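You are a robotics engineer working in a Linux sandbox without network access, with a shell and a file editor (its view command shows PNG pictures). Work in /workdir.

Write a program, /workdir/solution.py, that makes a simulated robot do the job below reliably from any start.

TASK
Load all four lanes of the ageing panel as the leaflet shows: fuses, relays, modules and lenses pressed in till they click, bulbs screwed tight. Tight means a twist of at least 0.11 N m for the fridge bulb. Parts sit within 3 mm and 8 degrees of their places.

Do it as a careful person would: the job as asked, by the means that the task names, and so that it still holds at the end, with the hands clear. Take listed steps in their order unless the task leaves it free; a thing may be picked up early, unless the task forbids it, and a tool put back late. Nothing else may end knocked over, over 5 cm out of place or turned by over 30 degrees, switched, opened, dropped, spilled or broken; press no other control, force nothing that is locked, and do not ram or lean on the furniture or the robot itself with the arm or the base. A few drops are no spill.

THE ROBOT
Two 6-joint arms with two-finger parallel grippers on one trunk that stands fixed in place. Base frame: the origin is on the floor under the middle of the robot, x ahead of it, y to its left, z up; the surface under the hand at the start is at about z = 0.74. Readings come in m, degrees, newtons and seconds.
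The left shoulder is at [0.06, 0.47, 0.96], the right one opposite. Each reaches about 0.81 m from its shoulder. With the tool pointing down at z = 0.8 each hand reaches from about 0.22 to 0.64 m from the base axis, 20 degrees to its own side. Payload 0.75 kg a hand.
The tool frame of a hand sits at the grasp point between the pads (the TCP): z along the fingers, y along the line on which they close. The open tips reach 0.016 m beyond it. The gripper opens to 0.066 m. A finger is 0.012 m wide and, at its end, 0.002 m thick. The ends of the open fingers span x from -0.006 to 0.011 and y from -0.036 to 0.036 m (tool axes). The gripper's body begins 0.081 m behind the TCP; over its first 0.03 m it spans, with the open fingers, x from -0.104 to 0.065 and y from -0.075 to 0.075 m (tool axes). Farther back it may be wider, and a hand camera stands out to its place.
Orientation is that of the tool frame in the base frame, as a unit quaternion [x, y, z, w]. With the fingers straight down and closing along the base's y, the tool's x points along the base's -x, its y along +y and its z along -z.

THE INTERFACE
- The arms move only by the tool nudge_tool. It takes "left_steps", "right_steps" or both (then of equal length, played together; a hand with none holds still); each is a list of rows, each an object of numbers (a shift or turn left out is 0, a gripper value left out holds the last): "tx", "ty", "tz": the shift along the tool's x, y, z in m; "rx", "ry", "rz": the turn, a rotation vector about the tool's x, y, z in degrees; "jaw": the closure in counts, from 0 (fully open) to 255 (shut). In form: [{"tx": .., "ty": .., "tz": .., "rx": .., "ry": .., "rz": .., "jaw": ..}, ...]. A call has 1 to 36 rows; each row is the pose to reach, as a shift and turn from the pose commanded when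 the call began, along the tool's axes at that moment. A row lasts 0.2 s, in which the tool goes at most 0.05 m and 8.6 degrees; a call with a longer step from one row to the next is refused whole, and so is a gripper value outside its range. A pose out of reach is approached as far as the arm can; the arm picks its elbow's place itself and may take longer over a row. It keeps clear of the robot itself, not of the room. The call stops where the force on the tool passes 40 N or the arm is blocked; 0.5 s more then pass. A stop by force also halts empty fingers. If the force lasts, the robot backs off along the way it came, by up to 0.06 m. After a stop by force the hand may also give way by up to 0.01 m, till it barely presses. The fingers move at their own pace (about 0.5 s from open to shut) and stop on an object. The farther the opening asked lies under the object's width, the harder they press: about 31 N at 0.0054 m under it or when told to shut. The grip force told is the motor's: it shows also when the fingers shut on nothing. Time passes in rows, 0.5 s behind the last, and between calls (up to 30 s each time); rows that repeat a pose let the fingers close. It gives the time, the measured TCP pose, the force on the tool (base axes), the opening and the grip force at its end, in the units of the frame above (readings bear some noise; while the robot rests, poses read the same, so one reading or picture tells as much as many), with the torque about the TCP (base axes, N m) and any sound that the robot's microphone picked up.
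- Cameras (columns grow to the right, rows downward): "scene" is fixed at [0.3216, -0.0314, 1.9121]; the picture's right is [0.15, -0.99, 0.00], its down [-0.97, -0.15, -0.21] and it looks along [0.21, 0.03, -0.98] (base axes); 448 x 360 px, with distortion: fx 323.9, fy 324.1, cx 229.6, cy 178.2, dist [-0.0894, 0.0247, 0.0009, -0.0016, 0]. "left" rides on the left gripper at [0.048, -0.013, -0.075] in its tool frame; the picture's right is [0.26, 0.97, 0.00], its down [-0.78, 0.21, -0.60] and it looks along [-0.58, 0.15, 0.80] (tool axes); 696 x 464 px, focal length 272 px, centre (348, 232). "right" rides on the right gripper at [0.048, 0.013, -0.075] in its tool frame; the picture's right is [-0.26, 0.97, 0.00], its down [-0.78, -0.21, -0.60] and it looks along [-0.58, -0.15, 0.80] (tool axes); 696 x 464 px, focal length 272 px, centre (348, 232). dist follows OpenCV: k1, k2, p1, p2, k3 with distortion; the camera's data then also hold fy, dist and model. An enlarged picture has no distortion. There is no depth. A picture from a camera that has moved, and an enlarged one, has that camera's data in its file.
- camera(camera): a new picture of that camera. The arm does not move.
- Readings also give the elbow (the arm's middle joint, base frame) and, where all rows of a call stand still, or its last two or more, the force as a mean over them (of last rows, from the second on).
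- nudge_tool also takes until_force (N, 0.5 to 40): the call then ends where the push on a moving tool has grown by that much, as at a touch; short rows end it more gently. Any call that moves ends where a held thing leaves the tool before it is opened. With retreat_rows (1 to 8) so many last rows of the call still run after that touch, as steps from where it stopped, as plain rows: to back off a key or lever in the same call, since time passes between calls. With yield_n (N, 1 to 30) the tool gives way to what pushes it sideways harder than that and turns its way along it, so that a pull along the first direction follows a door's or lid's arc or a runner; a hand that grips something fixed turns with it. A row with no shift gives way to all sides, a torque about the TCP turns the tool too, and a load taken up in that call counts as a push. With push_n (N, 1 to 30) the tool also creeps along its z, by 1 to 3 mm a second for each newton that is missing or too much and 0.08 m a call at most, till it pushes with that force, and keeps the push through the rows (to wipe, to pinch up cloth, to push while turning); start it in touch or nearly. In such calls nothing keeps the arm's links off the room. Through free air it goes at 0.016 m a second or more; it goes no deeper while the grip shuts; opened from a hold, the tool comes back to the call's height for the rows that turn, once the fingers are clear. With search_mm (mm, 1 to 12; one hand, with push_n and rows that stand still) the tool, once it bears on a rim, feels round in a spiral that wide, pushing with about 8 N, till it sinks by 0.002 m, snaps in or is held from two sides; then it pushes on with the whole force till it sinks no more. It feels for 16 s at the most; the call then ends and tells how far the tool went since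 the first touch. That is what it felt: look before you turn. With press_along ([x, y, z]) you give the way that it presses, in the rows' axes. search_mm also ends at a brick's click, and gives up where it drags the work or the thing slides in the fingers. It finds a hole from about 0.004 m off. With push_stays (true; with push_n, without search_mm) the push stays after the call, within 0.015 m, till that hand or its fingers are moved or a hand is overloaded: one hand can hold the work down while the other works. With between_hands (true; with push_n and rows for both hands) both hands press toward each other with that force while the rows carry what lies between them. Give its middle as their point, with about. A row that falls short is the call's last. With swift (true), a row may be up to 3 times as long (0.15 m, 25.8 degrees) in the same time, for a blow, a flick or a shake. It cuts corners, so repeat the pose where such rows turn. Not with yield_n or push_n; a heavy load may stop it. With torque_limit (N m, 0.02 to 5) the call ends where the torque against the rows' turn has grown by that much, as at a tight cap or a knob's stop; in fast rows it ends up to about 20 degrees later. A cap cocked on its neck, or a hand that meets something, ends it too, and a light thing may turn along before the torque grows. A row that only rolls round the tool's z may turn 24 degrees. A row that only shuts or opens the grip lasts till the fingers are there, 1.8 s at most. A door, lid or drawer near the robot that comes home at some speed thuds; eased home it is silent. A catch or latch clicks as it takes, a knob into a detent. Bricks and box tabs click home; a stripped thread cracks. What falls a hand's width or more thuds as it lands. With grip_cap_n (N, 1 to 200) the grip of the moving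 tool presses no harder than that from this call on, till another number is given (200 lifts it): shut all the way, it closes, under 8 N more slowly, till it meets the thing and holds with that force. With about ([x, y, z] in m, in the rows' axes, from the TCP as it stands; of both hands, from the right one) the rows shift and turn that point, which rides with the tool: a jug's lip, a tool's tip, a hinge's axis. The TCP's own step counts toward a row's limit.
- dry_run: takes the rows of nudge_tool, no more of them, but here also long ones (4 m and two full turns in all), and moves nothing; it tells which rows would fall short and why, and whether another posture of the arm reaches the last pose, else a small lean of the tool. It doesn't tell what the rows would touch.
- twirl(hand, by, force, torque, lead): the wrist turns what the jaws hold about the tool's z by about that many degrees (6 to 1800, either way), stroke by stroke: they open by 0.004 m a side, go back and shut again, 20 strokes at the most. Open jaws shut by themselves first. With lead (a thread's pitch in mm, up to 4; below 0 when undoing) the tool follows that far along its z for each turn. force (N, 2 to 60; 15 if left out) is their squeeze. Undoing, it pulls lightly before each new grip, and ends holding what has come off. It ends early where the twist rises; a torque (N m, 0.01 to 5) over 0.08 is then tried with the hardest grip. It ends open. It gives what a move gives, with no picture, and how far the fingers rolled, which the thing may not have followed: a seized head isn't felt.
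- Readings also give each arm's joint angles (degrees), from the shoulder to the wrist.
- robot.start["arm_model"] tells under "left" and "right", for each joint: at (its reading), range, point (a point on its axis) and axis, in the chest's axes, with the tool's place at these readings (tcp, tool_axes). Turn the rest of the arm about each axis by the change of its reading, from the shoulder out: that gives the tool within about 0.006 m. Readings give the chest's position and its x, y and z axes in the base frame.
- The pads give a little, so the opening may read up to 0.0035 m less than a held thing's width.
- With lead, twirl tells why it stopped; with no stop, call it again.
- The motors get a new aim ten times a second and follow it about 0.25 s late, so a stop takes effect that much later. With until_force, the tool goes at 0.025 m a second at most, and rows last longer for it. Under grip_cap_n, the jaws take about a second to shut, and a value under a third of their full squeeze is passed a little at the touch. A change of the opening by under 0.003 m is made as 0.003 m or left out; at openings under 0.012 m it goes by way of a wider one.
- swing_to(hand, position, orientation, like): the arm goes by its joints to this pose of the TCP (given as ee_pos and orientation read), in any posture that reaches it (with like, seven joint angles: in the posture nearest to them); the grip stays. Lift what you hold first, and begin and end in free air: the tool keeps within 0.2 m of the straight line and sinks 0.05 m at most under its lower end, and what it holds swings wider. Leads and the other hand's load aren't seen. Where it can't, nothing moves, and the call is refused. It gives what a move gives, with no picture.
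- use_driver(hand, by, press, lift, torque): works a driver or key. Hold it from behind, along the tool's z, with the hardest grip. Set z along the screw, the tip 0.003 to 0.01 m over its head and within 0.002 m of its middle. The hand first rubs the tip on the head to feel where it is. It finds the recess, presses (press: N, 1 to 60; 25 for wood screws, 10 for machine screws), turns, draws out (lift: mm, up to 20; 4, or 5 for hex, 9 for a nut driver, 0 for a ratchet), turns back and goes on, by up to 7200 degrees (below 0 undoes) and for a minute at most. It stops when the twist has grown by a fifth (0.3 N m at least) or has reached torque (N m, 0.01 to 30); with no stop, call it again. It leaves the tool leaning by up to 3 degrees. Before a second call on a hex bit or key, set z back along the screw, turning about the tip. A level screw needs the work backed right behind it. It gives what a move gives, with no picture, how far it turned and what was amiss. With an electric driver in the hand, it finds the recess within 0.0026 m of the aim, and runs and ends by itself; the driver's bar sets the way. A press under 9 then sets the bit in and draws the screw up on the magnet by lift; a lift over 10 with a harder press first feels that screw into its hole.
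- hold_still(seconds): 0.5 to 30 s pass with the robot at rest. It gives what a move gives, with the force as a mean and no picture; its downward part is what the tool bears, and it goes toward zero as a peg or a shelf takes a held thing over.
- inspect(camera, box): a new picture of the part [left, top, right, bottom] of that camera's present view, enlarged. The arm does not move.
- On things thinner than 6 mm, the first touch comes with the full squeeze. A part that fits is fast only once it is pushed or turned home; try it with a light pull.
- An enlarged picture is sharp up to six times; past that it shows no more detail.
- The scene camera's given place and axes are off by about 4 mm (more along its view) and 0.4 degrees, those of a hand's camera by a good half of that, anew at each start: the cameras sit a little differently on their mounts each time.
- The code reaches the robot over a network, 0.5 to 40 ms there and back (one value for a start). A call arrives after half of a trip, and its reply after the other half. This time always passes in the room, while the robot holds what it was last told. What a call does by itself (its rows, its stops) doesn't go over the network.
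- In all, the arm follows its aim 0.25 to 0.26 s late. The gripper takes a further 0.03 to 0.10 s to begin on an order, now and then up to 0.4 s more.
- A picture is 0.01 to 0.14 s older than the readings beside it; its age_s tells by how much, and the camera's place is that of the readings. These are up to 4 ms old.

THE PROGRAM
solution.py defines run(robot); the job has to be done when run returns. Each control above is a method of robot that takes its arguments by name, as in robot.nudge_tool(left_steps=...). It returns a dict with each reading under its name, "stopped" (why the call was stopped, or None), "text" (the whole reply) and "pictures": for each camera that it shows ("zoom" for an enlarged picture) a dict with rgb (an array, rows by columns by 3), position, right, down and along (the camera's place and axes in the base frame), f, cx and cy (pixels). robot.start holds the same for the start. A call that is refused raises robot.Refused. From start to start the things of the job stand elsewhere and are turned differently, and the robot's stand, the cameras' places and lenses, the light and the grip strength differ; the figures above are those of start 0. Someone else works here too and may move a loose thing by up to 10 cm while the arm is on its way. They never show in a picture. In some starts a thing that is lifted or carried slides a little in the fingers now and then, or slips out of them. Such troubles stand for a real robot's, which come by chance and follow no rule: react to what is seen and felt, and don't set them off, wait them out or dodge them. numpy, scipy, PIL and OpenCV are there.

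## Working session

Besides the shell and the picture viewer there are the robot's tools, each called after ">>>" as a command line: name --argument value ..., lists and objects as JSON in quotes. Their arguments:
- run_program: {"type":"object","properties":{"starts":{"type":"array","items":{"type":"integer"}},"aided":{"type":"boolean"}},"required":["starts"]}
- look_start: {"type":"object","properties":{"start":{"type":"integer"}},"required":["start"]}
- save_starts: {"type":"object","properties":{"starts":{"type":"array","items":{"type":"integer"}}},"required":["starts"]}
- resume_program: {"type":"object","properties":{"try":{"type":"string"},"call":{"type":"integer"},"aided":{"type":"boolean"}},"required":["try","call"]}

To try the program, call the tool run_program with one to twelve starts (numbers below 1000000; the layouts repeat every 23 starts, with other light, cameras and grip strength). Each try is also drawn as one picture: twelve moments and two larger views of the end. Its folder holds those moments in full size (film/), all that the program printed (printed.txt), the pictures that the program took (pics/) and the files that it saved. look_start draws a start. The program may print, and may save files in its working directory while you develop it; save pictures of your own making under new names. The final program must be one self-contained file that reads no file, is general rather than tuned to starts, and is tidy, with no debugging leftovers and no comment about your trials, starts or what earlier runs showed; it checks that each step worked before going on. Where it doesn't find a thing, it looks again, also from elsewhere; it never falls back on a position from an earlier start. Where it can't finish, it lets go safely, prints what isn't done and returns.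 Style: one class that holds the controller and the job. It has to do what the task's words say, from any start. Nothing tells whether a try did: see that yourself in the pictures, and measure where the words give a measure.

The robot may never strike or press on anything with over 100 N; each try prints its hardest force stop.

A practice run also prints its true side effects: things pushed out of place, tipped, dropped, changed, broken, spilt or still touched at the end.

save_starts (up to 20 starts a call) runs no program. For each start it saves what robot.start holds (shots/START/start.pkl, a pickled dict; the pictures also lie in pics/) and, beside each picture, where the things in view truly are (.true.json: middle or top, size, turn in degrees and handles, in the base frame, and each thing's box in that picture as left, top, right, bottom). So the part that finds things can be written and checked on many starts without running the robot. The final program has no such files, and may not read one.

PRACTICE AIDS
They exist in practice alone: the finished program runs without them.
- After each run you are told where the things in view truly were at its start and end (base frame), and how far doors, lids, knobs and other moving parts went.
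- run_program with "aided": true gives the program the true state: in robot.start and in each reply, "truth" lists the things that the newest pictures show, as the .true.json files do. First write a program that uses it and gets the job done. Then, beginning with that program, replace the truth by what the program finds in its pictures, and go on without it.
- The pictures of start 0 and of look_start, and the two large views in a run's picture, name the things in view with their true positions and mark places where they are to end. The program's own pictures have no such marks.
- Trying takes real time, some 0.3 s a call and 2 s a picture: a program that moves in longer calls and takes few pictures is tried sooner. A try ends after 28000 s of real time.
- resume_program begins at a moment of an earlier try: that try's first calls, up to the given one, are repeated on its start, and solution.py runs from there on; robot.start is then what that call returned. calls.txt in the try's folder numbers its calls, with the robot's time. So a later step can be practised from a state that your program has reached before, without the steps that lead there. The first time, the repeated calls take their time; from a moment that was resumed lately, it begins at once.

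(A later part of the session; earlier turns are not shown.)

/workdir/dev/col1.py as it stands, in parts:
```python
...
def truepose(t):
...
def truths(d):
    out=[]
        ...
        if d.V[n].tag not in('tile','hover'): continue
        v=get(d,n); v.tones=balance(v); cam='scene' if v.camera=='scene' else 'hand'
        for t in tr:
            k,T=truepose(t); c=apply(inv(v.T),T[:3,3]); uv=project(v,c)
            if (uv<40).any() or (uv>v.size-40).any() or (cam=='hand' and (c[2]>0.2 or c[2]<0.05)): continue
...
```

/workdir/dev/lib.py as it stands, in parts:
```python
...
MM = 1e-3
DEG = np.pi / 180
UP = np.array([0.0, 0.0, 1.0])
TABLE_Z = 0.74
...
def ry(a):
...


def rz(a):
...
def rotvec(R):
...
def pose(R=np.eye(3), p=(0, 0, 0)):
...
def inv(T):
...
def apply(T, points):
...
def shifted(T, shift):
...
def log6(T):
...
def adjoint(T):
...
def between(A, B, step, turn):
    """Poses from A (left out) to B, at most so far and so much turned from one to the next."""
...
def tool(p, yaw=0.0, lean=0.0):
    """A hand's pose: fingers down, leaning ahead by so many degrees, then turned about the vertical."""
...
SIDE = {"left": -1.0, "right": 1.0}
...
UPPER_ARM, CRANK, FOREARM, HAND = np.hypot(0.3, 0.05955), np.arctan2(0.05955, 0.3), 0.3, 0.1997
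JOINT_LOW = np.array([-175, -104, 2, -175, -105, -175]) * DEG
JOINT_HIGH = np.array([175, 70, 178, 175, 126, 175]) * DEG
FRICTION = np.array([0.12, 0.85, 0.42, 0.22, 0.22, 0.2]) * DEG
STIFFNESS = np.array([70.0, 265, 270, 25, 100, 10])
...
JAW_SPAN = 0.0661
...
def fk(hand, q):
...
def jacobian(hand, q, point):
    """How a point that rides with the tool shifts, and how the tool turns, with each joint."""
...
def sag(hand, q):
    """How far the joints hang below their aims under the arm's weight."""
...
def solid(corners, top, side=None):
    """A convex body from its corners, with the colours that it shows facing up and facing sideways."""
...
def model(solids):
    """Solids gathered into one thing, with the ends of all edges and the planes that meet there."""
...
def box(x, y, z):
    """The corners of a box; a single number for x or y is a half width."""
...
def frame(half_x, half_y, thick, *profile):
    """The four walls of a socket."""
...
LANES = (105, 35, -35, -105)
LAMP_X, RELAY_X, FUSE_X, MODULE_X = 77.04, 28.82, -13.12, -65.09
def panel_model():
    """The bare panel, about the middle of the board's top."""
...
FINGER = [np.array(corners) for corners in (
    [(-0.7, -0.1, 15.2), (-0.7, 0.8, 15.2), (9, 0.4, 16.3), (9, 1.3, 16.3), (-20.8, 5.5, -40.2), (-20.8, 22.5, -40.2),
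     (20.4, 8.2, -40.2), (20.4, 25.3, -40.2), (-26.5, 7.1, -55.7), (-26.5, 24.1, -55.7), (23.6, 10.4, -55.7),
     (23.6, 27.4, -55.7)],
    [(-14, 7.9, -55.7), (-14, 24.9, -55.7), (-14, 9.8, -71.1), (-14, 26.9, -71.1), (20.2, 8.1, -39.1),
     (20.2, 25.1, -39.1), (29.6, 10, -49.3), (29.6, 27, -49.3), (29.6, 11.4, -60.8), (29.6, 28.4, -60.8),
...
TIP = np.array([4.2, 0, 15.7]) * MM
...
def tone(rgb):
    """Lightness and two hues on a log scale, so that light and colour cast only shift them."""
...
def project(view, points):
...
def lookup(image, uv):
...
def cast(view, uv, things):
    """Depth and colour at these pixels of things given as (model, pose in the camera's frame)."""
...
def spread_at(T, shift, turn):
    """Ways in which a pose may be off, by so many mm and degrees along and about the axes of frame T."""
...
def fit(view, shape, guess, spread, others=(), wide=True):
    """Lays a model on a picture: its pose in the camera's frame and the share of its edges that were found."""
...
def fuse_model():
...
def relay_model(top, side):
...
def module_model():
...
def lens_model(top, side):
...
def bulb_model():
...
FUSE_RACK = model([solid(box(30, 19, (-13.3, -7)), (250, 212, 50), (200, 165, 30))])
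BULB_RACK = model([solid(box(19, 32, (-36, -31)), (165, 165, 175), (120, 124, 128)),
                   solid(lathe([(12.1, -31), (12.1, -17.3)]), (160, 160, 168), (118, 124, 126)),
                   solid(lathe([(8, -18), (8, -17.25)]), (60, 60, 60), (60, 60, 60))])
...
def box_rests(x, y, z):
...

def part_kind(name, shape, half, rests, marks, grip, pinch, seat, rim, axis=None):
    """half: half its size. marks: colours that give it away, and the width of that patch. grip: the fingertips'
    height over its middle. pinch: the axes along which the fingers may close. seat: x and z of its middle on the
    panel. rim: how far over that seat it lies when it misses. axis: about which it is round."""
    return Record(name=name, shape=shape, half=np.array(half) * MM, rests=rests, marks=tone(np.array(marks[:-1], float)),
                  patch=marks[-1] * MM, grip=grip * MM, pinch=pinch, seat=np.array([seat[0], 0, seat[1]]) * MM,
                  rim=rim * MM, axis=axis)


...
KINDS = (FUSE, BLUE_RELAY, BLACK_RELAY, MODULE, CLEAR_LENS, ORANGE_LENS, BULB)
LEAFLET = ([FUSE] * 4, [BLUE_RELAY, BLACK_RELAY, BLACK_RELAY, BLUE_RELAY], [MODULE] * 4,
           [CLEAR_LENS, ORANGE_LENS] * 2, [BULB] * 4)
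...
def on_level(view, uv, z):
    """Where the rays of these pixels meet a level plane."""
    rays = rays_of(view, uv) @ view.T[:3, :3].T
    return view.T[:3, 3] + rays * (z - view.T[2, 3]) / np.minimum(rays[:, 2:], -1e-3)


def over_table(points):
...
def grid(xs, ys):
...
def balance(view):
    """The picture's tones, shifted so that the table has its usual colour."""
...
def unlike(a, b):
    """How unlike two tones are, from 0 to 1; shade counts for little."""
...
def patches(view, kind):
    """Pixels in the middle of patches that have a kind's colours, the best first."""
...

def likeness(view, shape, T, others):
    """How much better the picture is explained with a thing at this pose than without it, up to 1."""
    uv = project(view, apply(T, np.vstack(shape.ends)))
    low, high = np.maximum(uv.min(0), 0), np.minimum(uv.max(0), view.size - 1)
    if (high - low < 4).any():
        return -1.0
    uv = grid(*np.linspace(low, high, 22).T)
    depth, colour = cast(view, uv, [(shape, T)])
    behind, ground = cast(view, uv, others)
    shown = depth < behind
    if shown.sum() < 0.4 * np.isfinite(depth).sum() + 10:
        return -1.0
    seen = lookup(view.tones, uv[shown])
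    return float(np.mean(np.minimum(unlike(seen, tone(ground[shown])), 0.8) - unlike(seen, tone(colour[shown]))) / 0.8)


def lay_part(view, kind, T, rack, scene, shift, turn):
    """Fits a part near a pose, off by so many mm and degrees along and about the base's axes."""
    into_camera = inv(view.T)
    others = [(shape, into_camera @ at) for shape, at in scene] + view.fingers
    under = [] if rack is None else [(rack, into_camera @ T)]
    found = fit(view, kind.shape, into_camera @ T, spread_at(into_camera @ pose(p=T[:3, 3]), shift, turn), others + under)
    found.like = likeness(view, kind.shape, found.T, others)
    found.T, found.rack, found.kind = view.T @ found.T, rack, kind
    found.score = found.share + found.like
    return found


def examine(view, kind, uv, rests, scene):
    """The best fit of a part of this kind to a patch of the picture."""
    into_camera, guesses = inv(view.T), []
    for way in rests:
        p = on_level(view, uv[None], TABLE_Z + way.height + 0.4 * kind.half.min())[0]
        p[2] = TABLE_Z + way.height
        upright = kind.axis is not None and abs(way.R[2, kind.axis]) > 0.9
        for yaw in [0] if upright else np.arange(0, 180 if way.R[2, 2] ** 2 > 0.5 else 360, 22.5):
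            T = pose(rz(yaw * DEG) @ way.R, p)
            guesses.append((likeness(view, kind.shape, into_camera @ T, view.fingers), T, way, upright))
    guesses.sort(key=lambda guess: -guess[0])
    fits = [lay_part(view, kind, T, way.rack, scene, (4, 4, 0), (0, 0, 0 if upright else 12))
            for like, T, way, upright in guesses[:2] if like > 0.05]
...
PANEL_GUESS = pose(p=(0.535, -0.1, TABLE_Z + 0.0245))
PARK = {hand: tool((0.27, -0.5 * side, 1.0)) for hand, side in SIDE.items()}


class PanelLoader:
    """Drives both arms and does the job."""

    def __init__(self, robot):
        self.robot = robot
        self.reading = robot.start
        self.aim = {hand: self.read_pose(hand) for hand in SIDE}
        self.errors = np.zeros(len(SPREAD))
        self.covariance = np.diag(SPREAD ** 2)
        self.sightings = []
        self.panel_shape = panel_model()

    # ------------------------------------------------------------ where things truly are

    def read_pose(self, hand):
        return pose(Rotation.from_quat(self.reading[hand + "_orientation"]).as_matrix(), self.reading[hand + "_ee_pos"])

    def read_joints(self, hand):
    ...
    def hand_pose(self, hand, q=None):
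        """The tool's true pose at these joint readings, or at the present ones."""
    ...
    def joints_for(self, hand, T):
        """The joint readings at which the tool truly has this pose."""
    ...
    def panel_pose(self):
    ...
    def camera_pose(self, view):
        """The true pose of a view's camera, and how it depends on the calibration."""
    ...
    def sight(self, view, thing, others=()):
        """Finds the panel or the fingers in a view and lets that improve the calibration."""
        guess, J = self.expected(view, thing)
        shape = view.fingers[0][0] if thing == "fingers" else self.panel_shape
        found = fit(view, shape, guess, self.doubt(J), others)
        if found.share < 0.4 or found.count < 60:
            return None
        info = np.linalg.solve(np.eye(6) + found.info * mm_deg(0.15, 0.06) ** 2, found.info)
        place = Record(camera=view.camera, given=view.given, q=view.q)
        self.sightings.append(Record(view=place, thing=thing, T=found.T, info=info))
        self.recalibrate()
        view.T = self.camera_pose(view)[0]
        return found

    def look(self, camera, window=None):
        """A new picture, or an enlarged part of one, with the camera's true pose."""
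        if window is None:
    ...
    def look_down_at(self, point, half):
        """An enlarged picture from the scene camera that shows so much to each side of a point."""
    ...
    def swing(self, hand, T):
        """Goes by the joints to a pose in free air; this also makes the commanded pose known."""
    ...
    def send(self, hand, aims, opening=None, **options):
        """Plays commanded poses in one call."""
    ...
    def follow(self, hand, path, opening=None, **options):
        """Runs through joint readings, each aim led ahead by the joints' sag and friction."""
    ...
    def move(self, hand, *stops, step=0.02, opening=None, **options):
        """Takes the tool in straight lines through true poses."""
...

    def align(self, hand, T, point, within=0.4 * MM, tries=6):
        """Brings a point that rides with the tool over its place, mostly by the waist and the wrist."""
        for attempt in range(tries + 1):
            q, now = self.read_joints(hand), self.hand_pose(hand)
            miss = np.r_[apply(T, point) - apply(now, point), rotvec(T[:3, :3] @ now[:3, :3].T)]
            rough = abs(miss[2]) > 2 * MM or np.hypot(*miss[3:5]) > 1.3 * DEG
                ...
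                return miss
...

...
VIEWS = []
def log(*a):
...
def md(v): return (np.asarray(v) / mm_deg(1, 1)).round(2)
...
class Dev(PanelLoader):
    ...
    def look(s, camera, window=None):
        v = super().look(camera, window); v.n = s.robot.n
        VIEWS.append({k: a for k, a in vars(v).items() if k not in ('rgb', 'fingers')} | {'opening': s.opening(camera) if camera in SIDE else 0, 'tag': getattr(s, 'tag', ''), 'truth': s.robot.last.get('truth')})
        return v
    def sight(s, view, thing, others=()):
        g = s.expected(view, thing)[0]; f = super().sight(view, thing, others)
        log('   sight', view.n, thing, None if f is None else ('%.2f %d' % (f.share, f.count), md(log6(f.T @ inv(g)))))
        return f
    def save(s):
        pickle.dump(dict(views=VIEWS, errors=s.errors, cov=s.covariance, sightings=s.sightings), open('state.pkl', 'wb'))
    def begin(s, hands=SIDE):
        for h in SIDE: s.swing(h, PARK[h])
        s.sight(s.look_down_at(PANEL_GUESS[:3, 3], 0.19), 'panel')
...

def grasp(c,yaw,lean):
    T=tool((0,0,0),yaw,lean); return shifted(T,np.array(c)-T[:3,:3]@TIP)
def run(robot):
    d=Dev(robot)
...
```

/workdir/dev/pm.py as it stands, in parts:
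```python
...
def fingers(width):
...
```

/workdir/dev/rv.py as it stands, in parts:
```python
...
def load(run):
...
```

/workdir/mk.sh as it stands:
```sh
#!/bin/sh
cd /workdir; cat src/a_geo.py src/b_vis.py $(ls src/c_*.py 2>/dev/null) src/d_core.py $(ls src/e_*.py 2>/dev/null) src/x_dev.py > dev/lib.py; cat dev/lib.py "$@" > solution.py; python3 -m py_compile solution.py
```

View /workdir/v/a.png

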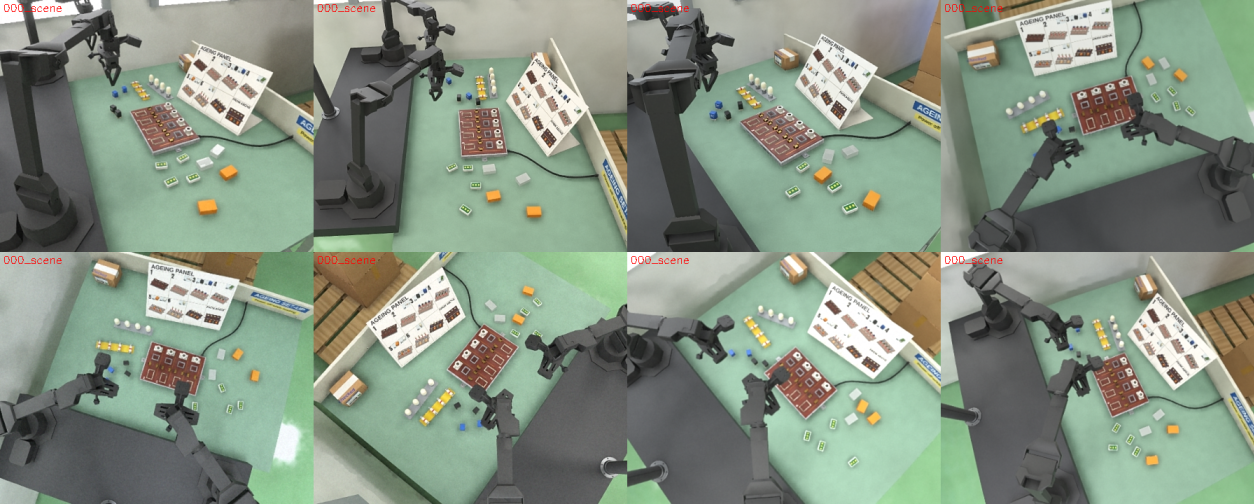

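```bash
cd /workdir; python3 - <<'E'
s=open('src/c_parts.py').read()
a=s.index('def part_kind'); b=s.index('KINDS = ')
s=s[:a]+'''def grasp(point, yaw, lean):
    """The tool's pose with its fingertips at a point."""
    T = tool((0, 0, 0), yaw, lean)
    return shifted(T, point - T[:3, :3] @ TIP)


def part_kind(name, shape, half, rests, marks, grip, yaws, turns, seat, rim, perch):
    """half: half its size. marks: colours that give it away, and the width of that patch. grip: the fingertips'
    height over its middle. yaws: from where it is taken. turns: at how many turns it looks the same. seat: x and z
    of its middle on the panel. rim, perch: how far over that it lies when it misses and before it clicks."""
    half = np.array(half) * MM
    grasps = np.array([grasp(grip * MM * UP, yaw, lean) for yaw in yaws for lean in range(-180, 180, 5)])
    return Record(name=name, shape=shape, half=half, rests=rests, marks=tone(np.array(marks[:-1], float)),
                  patch=marks[-1] * MM, grasps=grasps, widths=2 * np.abs(grasps[:, :3, 1]) @ half,
                  turns=[pose(rz(2 * np.pi * k / turns)) for k in range(turns)],
                  seat=np.array([seat[0], 0, seat[1]]) * MM, rim=rim * MM, perch=perch * MM)


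def relay_kind(name, top, side):
    return part_kind(name, relay_model(top, side), (10.8, 13.8, 18), box_rests(11, 14, 18), (top, side, 18),
                     3, (0, 90, 180, 270), 1, (RELAY_X, 18), 8.9, 3)


def lens_kind(name, top, side):
    return part_kind(name, lens_model(top, side), (26.6, 17.85, 11.3), box_rests(26.6, 17.9, 11.3), (top, side, 32),
                     2, (0, 90), 2, (MODULE_X, 11.3), 5.2, 3)


FUSE = part_kind("fuse", fuse_model(), (6.8, 25.5, 6.8), [rest(np.eye(3), 13.3, FUSE_RACK), rest(np.eye(3), 6.9)],
                 ((215, 90, 82), (165, 65, 42), 6), -1, (90,), 2, (FUSE_X, 10.7), 7.5, 2.5)
BLUE_RELAY = relay_kind("blue relay", (82, 126, 217), (49, 83, 138))
BLACK_RELAY = relay_kind("black relay", (69, 70, 70), (44, 51, 47))
MODULE = part_kind("module", module_model(), (22, 13, 6.5), box_rests(22, 13, 6.5),
                   ((62, 126, 80), (150, 180, 85), (225, 220, 95), 16), 2.5, (0, 90), 2, (MODULE_X, 6.5), 5.2, 2.5)
CLEAR_LENS = lens_kind("clear lens", (200, 203, 202), (160, 172, 164))
ORANGE_LENS = lens_kind("orange lens", (243, 165, 63), (176, 109, 39))
BULB = part_kind("bulb", bulb_model(), (12.7, 12.7, 31), [rest(np.eye(3), 36, BULB_RACK), rest(ry(np.pi / 2), 12.7)],
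                 ((245, 242, 226), (219, 213, 185), 20), 11, (0,), 24, (LAMP_X, 35), 17, 6)
'''+s[b:]
a=s.index('def likeness')
s=s[:a]+'''def likeness(view, shape, T, others):
    """How much better the picture is explained with a thing at this pose than without it, up to 1."""
    uv = project(view, apply(T, np.vstack(shape.ends)))
    border = 0.15 * np.ptp(uv, axis=0).min()
    low, high = np.maximum(uv.min(0) - border, 0), np.minimum(uv.max(0) + border, view.size - 1)
    if (high - low < 4).any():
        return -1.0
    uv = grid(*np.linspace(low, high, 26).T)
    depth, colour = cast(view, uv, [(shape, T)])
    behind, ground = cast(view, uv, others)
    shown, beside = depth < behind, np.isinf(depth) & np.isinf(behind)
    if shown.sum() < 0.4 * np.isfinite(depth).sum() + 10:
        return -1.0
    seen = lookup(view.tones, uv)
    gain = np.minimum(unlike(seen[shown], tone(ground[shown])), 0.8) - unlike(seen[shown], tone(colour[shown]))
    spill = unlike(seen[beside], np.median(seen[shown], axis=0)) < 0.5
    return float(gain.mean() / 0.8 - 0.8 * spill.sum() / (len(spill) + 20))


def in_camera(view, things):
    """Things given in the base frame, and the fingers, as a view's camera has them."""
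    return [(shape, inv(view.T) @ T) for shape, T in things] + view.fingers


def lay_part(view, kind, T, spread, things, rack=None, wide=True):
    """Fits a part near a pose; the spread is given in the base frame."""
    into_camera, others = inv(view.T), in_camera(view, things)
    under = [] if rack is None else [(rack, into_camera @ T)]
    found = fit(view, kind.shape, into_camera @ T, adjoint(into_camera) @ spread, others + under, wide)
    found.like = likeness(view, kind.shape, found.T, others)
    found.score = found.share + found.like
    if rack is not None:
        found.score += 0.3 * min(likeness(view, rack, found.T, [(kind.shape, found.T), *others]), 0.2)
    found.T, found.rack, found.kind = view.T @ found.T, rack, kind
    return found


def is_round(kind, T):
    """Whether turning about the vertical makes no difference to a part."""
    return kind is BULB and T[2, 2] > 0.9


def examine(view, kind, uv, rests, things):
    """The best fit of a part of this kind to a patch of the picture."""
    into_camera, fits = inv(view.T), []
    for way in rests:
        p = on_level(view, uv[None], TABLE_Z + way.height + 0.4 * min(way.height, kind.half.max()) * (kind is not FUSE))[0]
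        p[2] = TABLE_Z + way.height
        yaws = [0] if is_round(kind, way.R) else np.arange(-90, 90 if way.R[2, 2] ** 2 > 0.5 else 270, 22.5)
        guesses = [pose(rz(yaw * DEG) @ way.R, p) for yaw in yaws]
        likes = np.array([likeness(view, kind.shape, into_camera @ T, view.fingers) for T in guesses])
        spread = spread_at(pose(p=p), (4, 4, 0), (0, 0, 12 * (len(yaws) > 1)))
        fits += [lay_part(view, kind, guesses[k], spread, things, way.rack) for k in np.argsort(-likes)[:2]
                 if likes[k] > -0.1]
    return max(fits, key=lambda found: found.score, default=None)


# ---------------------------------------------------------------- room for the hand

MAP_LOW, MAP_SIZE = np.array([0.0, -0.85]), (1000, 1500)
ROBOT_PLATE = (model([solid(box((0, 220), 700, (0, 40)), (60, 60, 60))]), pose(p=TABLE_Z * UP))
HAND_BODY = [box((20, 67), 30, (-115, -78)), box(35, 76, (-115, -81)), box((-105, 0), 35, (-150, -105))]


def relief(things):
    """A map of heights in steps of a millimetre, each thing a little widened."""
    heights = np.full(MAP_SIZE[::-1], TABLE_Z, np.float32)
    bodies = [apply(T, body.V) for shape, T in [ROBOT_PLATE, *things] for body in shape.solids]
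    for V in sorted(bodies, key=lambda V: V[:, 2].max()):
        corners = cv2.convexHull(np.round((V[:, :2] - MAP_LOW) / MM).astype(np.int32))
        cv2.fillConvexPoly(heights, corners, float(V[:, 2].max()))
    return cv2.dilate(heights, np.ones((3, 3)))


def height_at(heights, points):
    cell = np.clip((points[..., :2] - MAP_LOW) / MM + 0.5, 0, np.array(MAP_SIZE) - 1).astype(int)
    return heights[cell[..., 1], cell[..., 0]]


def skin(corners, spacing):
    """Points spread over the surface of a convex body."""
    points = []
    for A, B, C in corners[ConvexHull(corners).simplices]:
        n = int(max(np.linalg.norm([A - B, B - C, C - A], axis=1)) / spacing) + 1
        points += [A + (i * (B - A) + j * (C - A)) / n for i in range(n + 1) for j in range(n + 1 - i)]
    points = np.array(points)
    spaced = points[np.unique(np.round(points / spacing), axis=0, return_index=True)[1]]
    return np.vstack([corners, spaced])


FINGER_SKIN = np.vstack([skin(FINGER[0], 5), skin(FINGER[1], 12)]) * MM
BODY_SKIN = np.vstack([skin(corners, 14) for corners in HAND_BODY]) * MM


def hand_points(*openings):
    """Points on the hand, in the tool's frame, with the fingers at these openings."""
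    return np.vstack([BODY_SKIN, *((FINGER_SKIN + [0, opening / 2, 0]) * [1, side, 1]
                                   for opening in openings for side in (1, -1))])


def clearance(heights, points, T):
    """How far these points of the hand are over the things below; those far from the tips need more room."""
    placed = apply(T, points)
    return (placed[:, 2] - height_at(heights, placed) + 0.04 * np.minimum(points[:, 2], 0)).min()


def awkwardness(q):
    """How ill a posture suits fine work: near the arm's full length, a straight wrist or a joint's end."""
    if q is None or (q < JOINT_LOW + 4 * DEG).any() or (q > JOINT_HIGH - 4 * DEG).any():
        return np.inf
    lift, bend, wrist = q[1] / DEG, (q[2] - CRANK) / DEG, q[4] / DEG
    if bend < 20 or wrist < 9:
        return np.inf
    excess = [(55 - bend) / 14, (bend - 130) / 12, (25 - wrist) / 9, (lift - 60) / 10, (abs(q[3]) / DEG - 110) / 40]
    return float((np.maximum(excess, 0) ** 2).sum())
'''
open('src/c_parts.py','w').write(s)

s=open('src/d_core.py').read()
s=s.replace('PARK = {hand: tool((0.27, -0.5 * side, 1.0)) for hand, side in SIDE.items()}','PARK = {"left": tool((0.27, 0.5, 1.0)), "right": tool((0.08, -0.69, 1.0), -85)}')
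s=s.replace('''        self.panel_shape = panel_model()
''','''        self.panel_shape = panel_model()
        self.play = {hand: np.zeros((2, 6)) for hand in SIDE}
        self.parked = set()
        self.parts, self.racks, self.mirages = [], [], []
        self.held = None
''')
s=s.replace('''        view.T = self.camera_pose(view)[0]
        return view

    def look_down''','''        view.T = self.camera_pose(view)[0]
        view.tones = balance(view)
        return view

    def look_down''')
s=s[:s.index('    def align(')]+'''    def turn_joints(self, hand, change):
        """Turns joints by a little: each aim goes just beyond the friction, then back to the middle of its play."""
        start, play = self.read_joints(hand), self.play[hand]
        way = np.sign(change) * (np.abs(change) > 0.02 * DEG)
        goal = start + change * np.abs(way)
        middle = goal - sag(hand, goal) + play.mean(0)
        edge = middle + way * (FRICTION + (play[1] - play[0]) / 2)
        self.send(hand, between(self.aim[hand], fk(hand, edge), 0.048, 8 * DEG) + [fk(hand, edge)] * 2
                  + between(fk(hand, edge), fk(hand, middle), 0.048, 8 * DEG))
        short = np.clip(goal - self.read_joints(hand), -0.4 * FRICTION, 0.4 * FRICTION)
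        play += 0.8 * short * [way < 0, way > 0]

    def align(self, hand, T, point, within=0.35 * MM, height=1.5 * MM, tries=7):
        """Brings a point that rides with the tool to its place, as far as it goes by the waist and the wrist."""
        limits = np.r_[within, within, height, 1.2 * DEG, 1.2 * DEG, within / 0.04]
        for attempt in range(tries + 1):
            q, now = self.read_joints(hand), self.hand_pose(hand)
            miss = np.r_[apply(T, point) - apply(now, point), rotvec(T[:3, :3] @ now[:3, :3].T)]
            if attempt == tries or (np.abs(miss) < limits).all():
                return miss
            J = jacobian(hand, q, apply(fk(hand, q), point)) / limits[:, None]
            for joints in ([0, 3, 4, 5], [0, 1, 3, 4, 5], range(6)):
                change, part = np.zeros(6), J[:, joints]
                change[joints] = np.linalg.solve(part.T @ part + np.eye(len(joints)) / (3 * DEG) ** 2,
                                                 part.T @ (miss / limits))
                if np.abs(J @ change - miss / limits).max() < 0.7:
                    break
            self.turn_joints(hand, change)

    def lower(self, hand, point, depth, force):
        """Sinks a point that rides with the tool straight down by so much, ending with a light push."""
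        q, play = self.read_joints(hand), self.play[hand]
        J = jacobian(hand, q, apply(fk(hand, q), point))
        joints, weight = [0, 1, 3, 4, 5], np.array([1, 1, 1, 0.03, 0.03, 0.03])
        change = np.zeros(6)
        change[joints] = np.linalg.lstsq(J[:, joints] * weight[:, None], -depth * np.eye(6)[2], rcond=1e-3)[0]
        way = np.sign(change) * (np.abs(change) > 0.05 * DEG)
        edge = q - sag(hand, q) + play.mean(0) + way * (FRICTION + (play[1] - play[0]) / 2)
        path = [edge + change * t for t in np.linspace(0, 1, int(depth / 0.002) + 2)]
        path += [path[-1] - J[2] * force / STIFFNESS * np.eye(6)[1]] * 2
        aims = [self.aim[hand]]
        for q in path:
            aims += between(aims[-1], fk(hand, q), 0.048, 8 * DEG)
        return self.send(hand, aims[1:])

    def relax(self, hand, opening=None):
        """Aims at the pose that the tool has, so that it presses on nothing."""
        q = self.read_joints(hand)
        self.send(hand, between(self.aim[hand], fk(hand, q - sag(hand, q)), 0.02, 4 * DEG), opening)

    def set_jaws(self, hand, opening, **options):
        return self.send(hand, [self.aim[hand]], opening, **options)

    def rise(self, hand, height):
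        return self.move(hand, shifted(self.hand_pose(hand), height * UP), step=0.008)

    def travel(self, hand, T, opening=None):
        """Goes by the joints to a pose, hopping over the things on the way."""
        self.parked.discard(hand)
        self.play[hand] *= 0.5
        start, end = self.read_joints(hand), self.joints_for(hand, T)
        points = hand_points(self.opening(hand), opening or self.opening(hand))
        if self.held:
            points = np.vstack([points, apply(self.held.T, np.vstack(self.held.kind.shape.ends))])
        heights = cv2.dilate(relief(self.things()), np.ones((15, 15)))
        reach = np.array([0.6, 0.6, 0.45, 0.12, 0.2, 0.12])
        n = int(np.linalg.norm((end - start) * reach) / (0.025 if self.held else 0.035)) + 2
        poses = [self.hand_pose(hand, q) for q in np.linspace(start, end, n)]
        need = np.array([max(0.0, 0.015 - clearance(heights, points, at)) for at in poses])
        apart = np.abs(np.arange(n) - np.arange(n)[:, None])
        lifts = (need - 0.012 * np.maximum(apart - 1, 0)).max(1)
        way = [shifted(at, lift * UP) for at, lift in zip(poses, lifts)]
        way = between(poses[0], way[0], 0.012, 1) + way + way[-1:] + between(way[-1], T, 0.01, 1)
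        path = [q for q in (self.joints_for(hand, at) for at in way) if q is not None]
        return self.follow(hand, path, opening)

    def park(self, hand):
        if hand not in self.parked:
            self.travel(hand, PARK[hand])
            self.parked.add(hand)

    def calibrate(self, hand):
        """Looks at the panel from several sides."""
        stands = {"right": [(-110, -90, 150, 0, 15), (-60, -150, 110, 70, 25), (-30, 20, 90, 10, 45),
                            (-110, 70, 75, 0, 25), (-20, 0, 80, 90, 35), (-60, -130, 80, -25, 20)],
                  "left": [(-100, 150, 150, -20, 25), (-20, 180, 110, -90, 30), (-30, 130, 100, -10, 48),
                           (20, 150, 90, -50, 45)]}[hand]
        for x, y, z, yaw, lean in stands:
            self.swing(hand, self.panel_pose() @ tool(np.array([x, y, z]) * MM, yaw, lean))
            view = self.look(hand)
            self.sight(view, "panel", view.fingers)
            self.sight(view, "fingers", [(self.panel_shape, inv(view.T) @ self.panel_pose())])
'''
open('src/d_core.py','w').write(s)
s=open('src/x_dev.py').read()
s=s.replace('''def grasp(c,yaw,lean):
    T=tool((0,0,0),yaw,lean); return shifted(T,np.array(c)-T[:3,:3]@TIP)
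''','').replace("if k not in ('rgb', 'fingers')}","if k not in ('rgb', 'fingers', 'tones')}")
open('src/x_dev.py','w').write(s)
s=open('dev/rv.py').read()
s=s.replace("    return v\ndef draw","    v.tones=balance(v)\n    return v\ndef draw")
open('dev/rv.py','w').write(s)
E
cat > src/e_job.py <<'E'

    # ------------------------------------------------------------ finding the parts

    def things(self, but=None):
        """Shapes and poses of the panel, the racks and the parts that aren't in a hand."""
        parts = [(part.kind.shape, part.T) for part in self.parts if part is not but and part is not self.held]
        return [(self.panel_shape, self.panel_pose()), *self.racks, *parts]

    def on_panel(self, point):
        return (np.abs(apply(inv(self.panel_pose()), point)[:2]) < [0.112, 0.16]).all()

    def detect(self, view, centre=None, half=np.inf):
        """The parts that a view shows standing on the table, within so far of a point."""
        fits, fixed = [], [(self.panel_shape, self.panel_pose())]
        for kind in KINDS:
            for uv in patches(view, kind)[:12]:
                p = on_level(view, uv[None], TABLE_Z + 1.3 * kind.rests[0].height)[0]
                inside = centre is None or np.abs(p - centre)[:2].max() < half
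                if inside and over_table(p) and not self.on_panel(p) and ((uv > 20) & (uv < view.size - 20)).all():
                    fits.append(examine(view, kind, uv, [way for way in kind.rests if way.R[2, 2] > 0.9], fixed))
        return [found for found in fits if found and found.share > 0.5 and found.score > 0.9]

    def overviews(self):
        """Batches of fits: from the scene camera, then from one stand of a hand's camera after another."""
        for hand in SIDE:
            self.park(hand)
        tiles = [np.array([x, y, TABLE_Z]) for x in (0.32, 0.52, 0.72) for y in (-0.6, -0.4, -0.2, 0, 0.2, 0.4)]
        yield [found for p in tiles for found in self.detect(self.look_down_at(p, 0.15), p, 0.115)]
        for hand, stands in LOOKOUTS.items():
            for stand in stands:
                self.travel(hand, stand, JAW_SPAN)
                yield self.detect(self.look(hand))
            self.park(hand)

    def survey(self):
        """Finds the loose parts anew, looking on from elsewhere while some are missing."""
        fixed, fits = [part for part in self.parts if part.socket is not None], []
        for batch in self.overviews():
            fits += batch
            self.parts = list(fixed)
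            for found in sorted(fits, key=lambda found: -found.score):
                known = [part.T for part in self.parts] + [T for kind, T in self.mirages if kind is found.kind]
                wanted = sum(step.count(found.kind) for step in LEAFLET)
                if (sum(part.kind is found.kind for part in self.parts) < wanted
                        and all(np.linalg.norm((T - found.T)[:2, 3]) > 0.02 for T in known)):
                    self.parts.append(Record(kind=found.kind, T=found.T, rack=found.rack, socket=None, home=False))
            if len(self.parts) == sum(map(len, LEAFLET)):
                break
        for part in self.parts:
            if part.rack and all(np.linalg.norm((T - part.T)[:2, 3]) > 0.02 for _, T in self.racks):
                self.racks.append((part.rack, part.T))

    def find_again(self, view, part):
        """Improves a loose part's pose from a hand's camera; false if it isn't there."""
        spread = spread_at(pose(p=part.T[:3, 3]), (4, 4, 1), (0, 0, 0 if is_round(part.kind, part.T) else 5))
        found = lay_part(view, part.kind, part.T, spread, self.things(but=part))
        self.note("find", part, found, part.T)
        if found.share < 0.4 or found.score < 0.7:
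            return False
        part.T = found.T
        return True

    def find_held(self, view, hand, slack=1.0):
        """Improves the held part's pose in the tool's frame."""
        part, at = self.held, self.hand_pose(hand)
        T = at @ part.T
        spread = spread_at(pose(at[:3, :3], T[:3, 3]), (slack, 0.4, slack), (0.8, 2.5 * slack, 0.8))
        found = lay_part(view, part.kind, T, spread, self.things())
        self.note("held", part, found, T)
        if found.share > 0.35:
            part.T = inv(at) @ found.T
        return found

    # ------------------------------------------------------------ choosing grasps

    def seat(self, kind, lane):
        return pose(p=kind.seat + [0, LANES[lane] * MM, 0])

    def holds(self, kind, T, heights, wanted=True):
        """For each hand and grasp: what it costs to hold a part at this pose, and the part's best turn for it."""
        costs = np.full((len(SIDE), len(kind.grasps), len(kind.turns)), np.inf)
        for k, turn in enumerate(kind.turns):
            tools = T @ turn @ kind.grasps
            fitting = (np.abs(tools[:, 2, 1]) < 0.13) & (tools[:, 2, 2] < -0.48) & (tools[:, 2, 0] < 0.35)
            for h, g in np.argwhere(fitting & np.broadcast_to(wanted, costs.shape[:2])):
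                hand, at, width = list(SIDE)[h], tools[g], kind.widths[g]
                cost = awkwardness(self.joints_for(hand, at))
                if cost < np.inf:
                    cost = max(cost, awkwardness(self.joints_for(hand, shifted(at, 0.03 * UP))))
                if cost < np.inf:
                    room = clearance(heights, hand_points(width, width + GAP), at)
                    lean = np.arcsin(-at[2, 0]) / DEG
                    costs[h, g, k] = (cost + ((lean - 15) / 28) ** 2 + width / 0.03 + max(0, 1 - room / (3 * MM))
                                      if room > 0 else np.inf)
        return Record(T=T, cost=costs.min(2), turn=costs.argmin(2), socket=None)

    def stations(self, part, lane, heights, tumble):
        """Poses in which a part may be put down to be taken anew, each with its socket if it is one."""
        kind, others = part.kind, [other for other in self.parts if other is not part]
        if kind is BULB:
            taken = [lane] + [other.socket for other in others if other.kind is BULB]
            for socket in set(range(len(LANES))) - set(taken):
                yield shifted(self.panel_pose() @ self.seat(kind, socket), kind.perch * UP), socket
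        spots = [np.array([x, y, 0]) for x, y in STATIONS]
        around = np.c_[grid(*[np.linspace(-0.045, 0.045, 13)] * 2), np.zeros(169)]
        spots = [p for p in spots if height_at(heights, p + around).max() < TABLE_Z + MM][:3]
        for p in spots:
            for way in kind.rests:
                if way.rack is None and (tumble or way.R[2, 2] > 0.9):
                    for yaw in np.arange(0, 360, 30):
                        yield pose(rz(yaw * DEG) @ way.R, p + (TABLE_Z + way.height) * UP), None

    def plan(self, part, lane):
        """The first carry of the cheapest way from where a part lies to its seat."""
        kind, heights = part.kind, relief(self.things(but=part))
        start = self.holds(kind, part.T, heights)
        goal = self.holds(kind, self.panel_pose() @ self.seat(kind, lane), heights)
        goal.socket, goal.rest = lane, 0.0
        stops, best = [goal], (start.cost + goal.cost).min()
        for tumble in (False, True):
            if best < (np.inf if tumble else 2 * REGRASP):
                break
            stops = [goal]
            for T, socket in self.stations(part, lane, heights, tumble):
                stops.append(self.holds(kind, T, heights, tumble | np.isfinite(start.cost) | np.isfinite(goal.cost)))
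                stops[-1].socket, stops[-1].rest = socket, np.inf
            costs, rests = np.array([stop.cost for stop in stops]), np.array([stop.rest for stop in stops])
            for _ in range(3 if tumble else 1):
                onward = (costs + rests[:, None, None]).min(0)
                rests[1:] = (costs[1:] + onward).min((1, 2)) + REGRASP
            for stop, rest in zip(stops, rests):
                stop.rest = rest
            best = (start.cost + costs + rests[:, None, None]).min()
        if best == np.inf:
            return None
        stop = min(stops, key=lambda stop: (start.cost + stop.cost).min() + stop.rest)
        h, g = np.unravel_index((start.cost + stop.cost).argmin(), start.cost.shape)
        return Record(part=part, hand=list(SIDE)[h], grasp=kind.grasps[g], width=kind.widths[g], cost=best,
                      turn=kind.turns[start.turn[h, g]], to=stop.T @ kind.turns[stop.turn[h, g]], socket=stop.socket)

    # ------------------------------------------------------------ handling

    def holding(self, carry):
        return abs(self.opening(carry.hand) - carry.width + 0.001) < 0.004

    def pick(self, carry):
        """Takes a part and lifts it; false if it wasn't there or didn't stay in the fingers."""
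        hand, part = carry.hand, carry.part
        for other in set(SIDE) - {hand}:
            self.park(other)
        top = apply(part.T, np.vstack(part.kind.shape.ends))[:, 2].max()
        T = part.T @ carry.turn @ carry.grasp
        self.travel(hand, shifted(T, (top - apply(T, TIP)[2] + 0.016) * UP), min(carry.width + GAP, JAW_SPAN))
        if not self.find_again(self.look(hand), part):
            return False
        T = part.T @ carry.turn @ carry.grasp
        self.move(hand, shifted(T, (self.hand_pose(hand) - T)[2, 3] * UP), shifted(T, MM * UP), step=0.006)
        self.note("miss", self.align(hand, T, TIP, 0.7 * MM, 0.7 * MM))
        self.set_jaws(hand, 0, grip_cap_n=BULB_GRIP if part.kind is BULB else 200)
        if not self.holding(carry):
            return False
        lying = inv(self.hand_pose(hand)) @ part.T @ carry.turn
        pitch = rotvec(lying[:3, :3] @ carry.grasp[:3, :3])[1]
        part.T = pose(ry(pitch) @ carry.grasp[:3, :3].T, lying[:3, 3] * [1, 0, 1])
        self.held, part.rack, part.socket = part, None, None
        self.find_held(self.look(hand), hand)
        self.rise(hand, 0.028 if part.kind is BULB else 0.015)
        return self.holding(carry)

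    def release(self, carry):
        """Lets go and lifts the hand clear."""
        hand, part = carry.hand, self.held
        self.relax(hand)
        part.T, self.held = self.hand_pose(hand) @ part.T, None
        self.set_jaws(hand, min(carry.width + GAP, JAW_SPAN))
        top = apply(part.T, np.vstack(part.kind.shape.ends))[:, 2].max()
        self.rise(hand, top - apply(self.hand_pose(hand), TIP)[2] + 0.015)

    def put_down(self, carry):
        """Sets the held part on the table."""
        hand, part = carry.hand, self.held
        self.travel(hand, shifted(carry.to @ inv(part.T), 0.012 * UP))
        if not self.holding(carry):
            return False
        self.find_held(self.look(hand), hand, 2)
        over = shifted(carry.to @ inv(part.T), 0.003 * UP)
        self.move(hand, over, step=0.005)
        miss = self.align(hand, over, part.T[:3, 3], 2 * MM)
        self.lower(hand, part.T[:3, 3], 0.003 - miss[2], 1.5)
        self.release(carry)
        part.T = carry.to
        return self.find_again(self.look(hand), part)

    def measure(self, carry, slack=1.0):
        """From one picture: where the held part sits in the hand, and where its seat lies."""
        hand, part = carry.hand, self.held
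        view = self.look(hand)
        others = in_camera(view, self.things()[1:] + [(part.kind.shape, self.hand_pose(hand) @ part.T)])
        found = self.sight(view, "panel", others)
        self.find_held(view, hand, slack)
        panel = view.T @ found.T if found else self.panel_pose()
        seat = panel @ self.seat(part.kind, carry.socket)
        return min((seat @ turn for turn in part.kind.turns), key=lambda T: np.abs(T - carry.to)[:3, :3].sum())

    def insert(self, carry):
        """Brings the held part into its socket, as far as it goes under a light push."""
        hand, part, kind = carry.hand, self.held, self.held.kind
        foot = -kind.half[2] * UP
        seat = self.panel_pose() @ pose(carry.to[:3, :3], self.seat(kind, carry.socket)[:3, 3])
        self.travel(hand, shifted(seat @ inv(part.T), (kind.rim + 0.012) * UP))
        for attempt, offset in enumerate(OFFSETS):
            if not self.holding(carry):
                return False
            seat = self.measure(carry, 2 if attempt == 0 else 1)
            heading = -self.hand_pose(hand)[:3, 0] * [1, 1, 0]
            over = shifted(seat @ inv(part.T), (kind.rim + 0.003) * UP + offset * heading / np.linalg.norm(heading))
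            self.move(hand, over, step=0.005)
            miss = self.align(hand, over, apply(part.T, foot))
            self.note("miss", miss)
            self.lower(hand, apply(part.T, foot), kind.rim + 0.003 - kind.perch - miss[2], 3)
            seat = self.measure(carry)
            off = log6(inv(seat) @ self.hand_pose(hand) @ part.T)
            self.note("off", off)
            if off[2] < (kind.rim + kind.perch) / 2:
                return True
            self.rise(hand, 0.01)
        return False

    def press(self, hand):
        """Pushes down till a click is heard, with the arm's give taken into account."""
        q = self.read_joints(hand)
        J = jacobian(hand, q, apply(fk(hand, q), TIP))[:3]
        way = self.aim[hand][:3, :3].T @ J @ (-J[2] / STIFFNESS)
        reply = self.send(hand, [self.aim[hand]] * 3, push_n=27, search_mm=2,
                          press_along=(way / np.linalg.norm(way)).tolist())
        return "snap" in reply["text"]

    def is_home(self, hand, part):
        """Looks whether a part that was let go lies in its seat, and how far over it."""
        view = self.look(hand)
        found = self.sight(view, "panel", in_camera(view, self.things()[1:]))
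        seat = (view.T @ found.T if found else self.panel_pose()) @ self.seat(part.kind, part.socket)
        seat = min((seat @ turn for turn in part.kind.turns), key=lambda T: np.abs(T - part.T)[:3, :3].sum())
        found = lay_part(view, part.kind, seat, spread_at(seat, (0.5, 0.5, 2), (3, 3, 1)), self.things(but=part))
        self.note("home", part, found, seat)
        part.T = found.T
        return log6(inv(seat) @ found.T)

    def install(self, kind, lane):
        """Gets one part into its seat."""
        for _ in range(6):
            loose = [part for part in self.parts if part.kind is kind and not part.home]
            loose.sort(key=lambda part: (part.socket is None, np.linalg.norm(part.T[:2, 3] - STATIONS[0])))
            carry = next(filter(None, (self.plan(part, lane) for part in loose)), None)
            self.note("plan", carry)
            if carry is None or not self.pick(carry):
                return False
            part = carry.part
            if carry.socket is None:
                self.put_down(carry)
                continue
            if not self.insert(carry):
                return False
            if kind is BULB:
                return carry
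            clicked = self.press(carry.hand)
            self.note("clicked", clicked)
            self.release(carry)
            part.socket, part.home = lane, True
            self.is_home(carry.hand, part)
            return True
E
python3 - <<'E'
s=open('/workdir/src/d_core.py').read()
s=s.replace('''

class PanelLoader''','''LOOKOUTS = {"left": [tool((0.42, 0.25, 0.92), -20, 0), tool((0.56, 0.25, 0.93), -20, 25), tool((0.42, 0.1, 0.92), -50, 5)],
            "right": [tool((0.42, -0.4, 0.92), 0, 0), tool((0.58, -0.42, 0.92), 0, 15), tool((0.42, -0.15, 0.92), 30, 0)]}
STATIONS = [(0.35, 0.0), (0.35, -0.06), (0.35, 0.06), (0.31, -0.03), (0.35, -0.12), (0.31, 0.1), (0.35, 0.14),
            (0.35, -0.2), (0.35, 0.22)]
OFFSETS = np.array([0, 0, 1.3, -1.3, 2.5, -2.5]) * MM
GAP = 0.011
REGRASP = 6.0
BULB_GRIP = 15


class PanelLoader''',1)
open('/workdir/src/d_core.py','w').write(s)
s=open('/workdir/src/x_dev.py').read()
s=s.replace('''    def save(s):''','''    def note(s, what, *a):
        if what in ('find', 'held', 'home'):
            p, f, T = a; log('  ', what, p.kind.name, '%.2f %.2f' % (f.share, f.like), md(np.r_[(f.T - T)[:3, 3], rotvec(f.T[:3, :3] @ T[:3, :3].T)]), 'at', f.T[:3, 3] * 1e3)
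            VIEWS[-1].setdefault('fits', []).append(Record(edge=f.edge))
        elif what == 'plan':
            c = a[0]
            if c is None: return log('PLAN none')
            ang = lambda T: 'yaw %.0f lean %.0f q %s' % (np.arctan2(-T[0, 1], T[1, 1]) / DEG, np.arcsin(-T[2, 0]) / DEG, (s.joints_for(c.hand, T) / DEG).round().astype(int).tolist())
            log('PLAN', c.part.kind.name, c.hand, 'cost %.1f' % c.cost, 'from', c.part.T[:3, 3], ang(c.part.T @ c.turn @ c.grasp), 'to', c.socket, c.to[:3, 3], ang(c.to @ c.grasp))
        else: log('  ', what, *[md(x) if isinstance(x, np.ndarray) and x.shape == (6,) else x for x in a])
    def save(s):''')
s=s.replace("sightings=s.sightings)","sightings=s.sightings, parts=[dict(vars(p), kind=KINDS.index(p.kind), rack=p.rack is not None) for p in s.parts])")
s=s.replace("        for h in SIDE: s.swing(h, PARK[h])","        for h in SIDE: s.swing(h, PARK[h]); s.parked.add(h)")
s=s.replace("f = super().sight(view, thing, others)","f = super().sight(view, thing, others)\n        if f: VIEWS[-1].setdefault('fits', []).append(Record(edge=f.edge))")
open('/workdir/src/x_dev.py','w').write(s)
E
./mk.sh; export OMP_NUM_THREADS=1; cat > dev/pl1.py <<'E'
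from col1 import *
import lib,time
d=load('21:103'); d.__class__=Dev; lib.log=print
tr=[truepose(t) for t in truths(d)]
d.parts=[Record(kind=k,T=T,rack=k.rests[0].rack,socket=None,home=False) for k,T in tr if k is not BULB]+[Record(kind=BULB,T=pose(p=(0.655,0.13+0.058*i,0.776)),rack=BULB_RACK,socket=None,home=False) for i in range(4)]
d.racks=[(p.rack,p.T) for p in d.parts if p.rack]
print(len(hand_points(0.02,0.03)))
for step in LEAFLET:
    for lane in ((2,3,1,0) if step[0] is BULB else range(4)):
        kind=step[lane]; part=next(p for p in d.parts if p.kind is kind and not p.home)
        for _ in range(4):
            t=time.time(); c=d.plan(part,lane); print(lane,'%.1fs'%(time.time()-t),end=' '); d.note('plan',c)
            if c is None: break
            part.T=c.to; part.socket=c.socket
            if c.socket==lane: break
        part.home=True
E
python3 dev/pl1.py | sed 's/PLAN//; s/yaw //g; s/lean //g'
```

```text
1722
0 0.0s  fuse left cost 5.6 from [0.554 0.309 0.753] -4 30 q [21, 36, 103, -35, 14, 54] to 0 [0.519 0.01  0.775] -90 30 q [38, 62, 45, 30, 56, -61]
1 0.3s  fuse left cost 8.6 from [0.55  0.251 0.753] -4 15 q [26, 43, 84, -7, 39, 31] to None [0.35  0.    0.747] -90 15 q [55, 47, 77, 14, 44, -40]
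1 0.0s  fuse right cost 1.7 from [0.35  0.    0.747] 90 30 q [51, 43, 90, 39, 30, -75] to 1 [ 0.519 -0.06   0.775] 90 30 q [33, 55, 60, 31, 54, -77]
2 0.4s  fuse left cost 7.9 from [0.546 0.196 0.753] -4 15 q [32, 47, 76, -8, 44, 37] to None [0.35  0.    0.747] -90 15 q [55, 47, 77, 14, 44, -40]
2 0.0s  fuse right cost 1.0 from [0.35  0.    0.747] 90 15 q [55, 47, 77, 11, 45, -46] to 2 [ 0.52  -0.13   0.775] 90 15 q [32, 50, 64, 14, 60, -69]
3 0.4s  fuse left cost 7.8 from [0.542 0.136 0.753] -4 15 q [37, 52, 64, -9, 51, 42] to None [0.35  0.    0.747] -90 15 q [55, 47, 77, 14, 44, -40]
3 0.0s  fuse right cost 0.9 from [0.35  0.    0.747] 90 15 q [55, 47, 77, 11, 45, -46] to 3 [ 0.52  -0.2    0.775] 90 15 q [25, 44, 77, 16, 55, -78]
0 0.0s  blue relay left cost 6.5 from [0.405 0.307 0.758] 30 50 q [50, 32, 127, -80, 49, 155] to 0 [0.561 0.01  0.783] 0 50 q [53, 63, 49, -54, 48, 89]
1 0.0s  black relay right cost 5.0 from [0.396 0.107 0.758] 60 40 q [59, 54, 68, 0, 19, -4] to 1 [ 0.561 -0.06   0.783] 90 40 q [28, 61, 50, 42, 58, -85]
2 0.5s  black relay left cost 9.5 from [0.466 0.102 0.758] -69 15 q [39, 44, 79, 12, 43, -33] to None [0.35  0.    0.758] -90 15 q [55, 45, 77, 14, 45, -39]
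2 0.0s  black relay right cost 2.1 from [0.35  0.    0.758] -0 25 q [66, 47, 76, -31, 52, 81] to 2 [ 0.562 -0.13   0.783] 0 25 q [39, 49, 67, -23, 47, 48]
3 0.6s  blue relay left cost 9.0 from [0.383 0.229 0.758] -94 15 q [30, 26, 114, 26, 34, -80] to None [0.35  0.    0.758] -90 15 q [55, 45, 77, 14, 45, -39]
3 0.0s  blue relay right cost 1.5 from [0.35  0.    0.758] 90 20 q [54, 43, 82, 17, 41, -52] to 3 [ 0.562 -0.2    0.783] 90 20 q [21, 50, 64, 20, 61, -82]
0 0.0s  module right cost 4.0 from [ 0.519 -0.334  0.746] -35 30 q [27, 37, 103, -50, 37, 98] to 0 [0.467 0.009 0.771] 0 30 q [57, 58, 53, -32, 57, 68]
1 0.0s  module right cost 2.1 from [ 0.422 -0.335  0.746] -141 15 q [22, 36, 99, -6, 61, 163] to 1 [ 0.467 -0.061  0.771] 0 15 q [49, 50, 64, -15, 57, 52]
2 0.0s  module right cost 2.0 from [ 0.448 -0.434  0.746] 34 10 q [2, 26, 118, 10, 29, -44] to 2 [ 0.468 -0.131  0.771] 0 10 q [42, 43, 78, -10, 53, 43]
3 0.0s  module right cost 2.0 from [ 0.491 -0.531  0.746] 30 10 q [-11, 32, 106, 10, 36, -53] to 3 [ 0.468 -0.201  0.771] -180 10 q [31, 45, 74, 4, 71, -155]
0 0.0s  clear lens right cost 3.9 from [ 0.657 -0.321  0.751] -20 35 q [21, 52, 73, -42, 36, 68] to 0 [0.467 0.009 0.776] 0 35 q [59, 57, 57, -39, 54, 75]
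1 0.0s  orange lens right cost 2.6 from [ 0.671 -0.479  0.751] -34 25 q [4, 53, 65, -23, 45, 48] to 1 [ 0.467 -0.061  0.776] 0 25 q [52, 47, 73, -28, 48, 64]
2 0.0s  clear lens right cost 2.5 from [ 0.662 -0.395  0.751] -19 20 q [10, 54, 63, -14, 48, 34] to 2 [ 0.468 -0.131  0.776] 0 20 q [45, 39, 87, -22, 43, 56]
3 0.0s  orange lens right cost 2.4 from [ 0.584 -0.549  0.751] 10 15 q [-11, 42, 86, 7, 40, -30] to 3 [ 0.468 -0.201  0.776] 0 15 q [37, 34, 96, -15, 40, 43]
2 0.1s  bulb left cost 17.4 from [0.655 0.13  0.776] -15 45 q [33, 54, 64, -35, 21, 51] to 0 [0.609 0.01  0.806] -45 45 q [38, 57, 52, 11, 25, -10]
2 0.0s  bulb right cost 6.1 from [0.609 0.01  0.806] 45 50 q [40, 59, 52, 11, 21, -18] to 2 [ 0.61 -0.13  0.8 ] 60 50 q [23, 48, 77, 66, 31, -94]
3 0.1s  bulb left cost 17.2 from [0.655 0.188 0.776] -0 45 q [32, 52, 70, -51, 28, 76] to 0 [0.609 0.01  0.806] -45 45 q [38, 57, 52, 11, 25, -10]
3 0.1s  bulb right cost 6.1 from [0.609 0.01  0.806] 45 50 q [40, 59, 52, 11, 21, -18] to 3 [ 0.61 -0.2   0.8 ] 75 50 q [12, 50, 72, 61, 51, -105]
1 0.1s  bulb left cost 17.2 from [0.655 0.246 0.776] 15 45 q [30, 50, 72, -55, 36, 89] to 0 [0.609 0.01  0.806] -45 45 q [38, 57, 52, 11, 25, -10]
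1 0.0s  bulb right cost 6.1 from [0.609 0.01  0.806] 45 50 q [40, 59, 52, 11, 21, -18] to 1 [ 0.609 -0.06   0.8  ] 15 50 q [43, 53, 66, -57, 26, 68]
0 0.1s  bulb left cost 5.1 from [0.655 0.304 0.776] 15 45 q [24, 46, 81, -61, 29, 93] to 0 [0.609 0.01  0.8  ] -45 45 q [38, 58, 52, 12, 25, -10]
```

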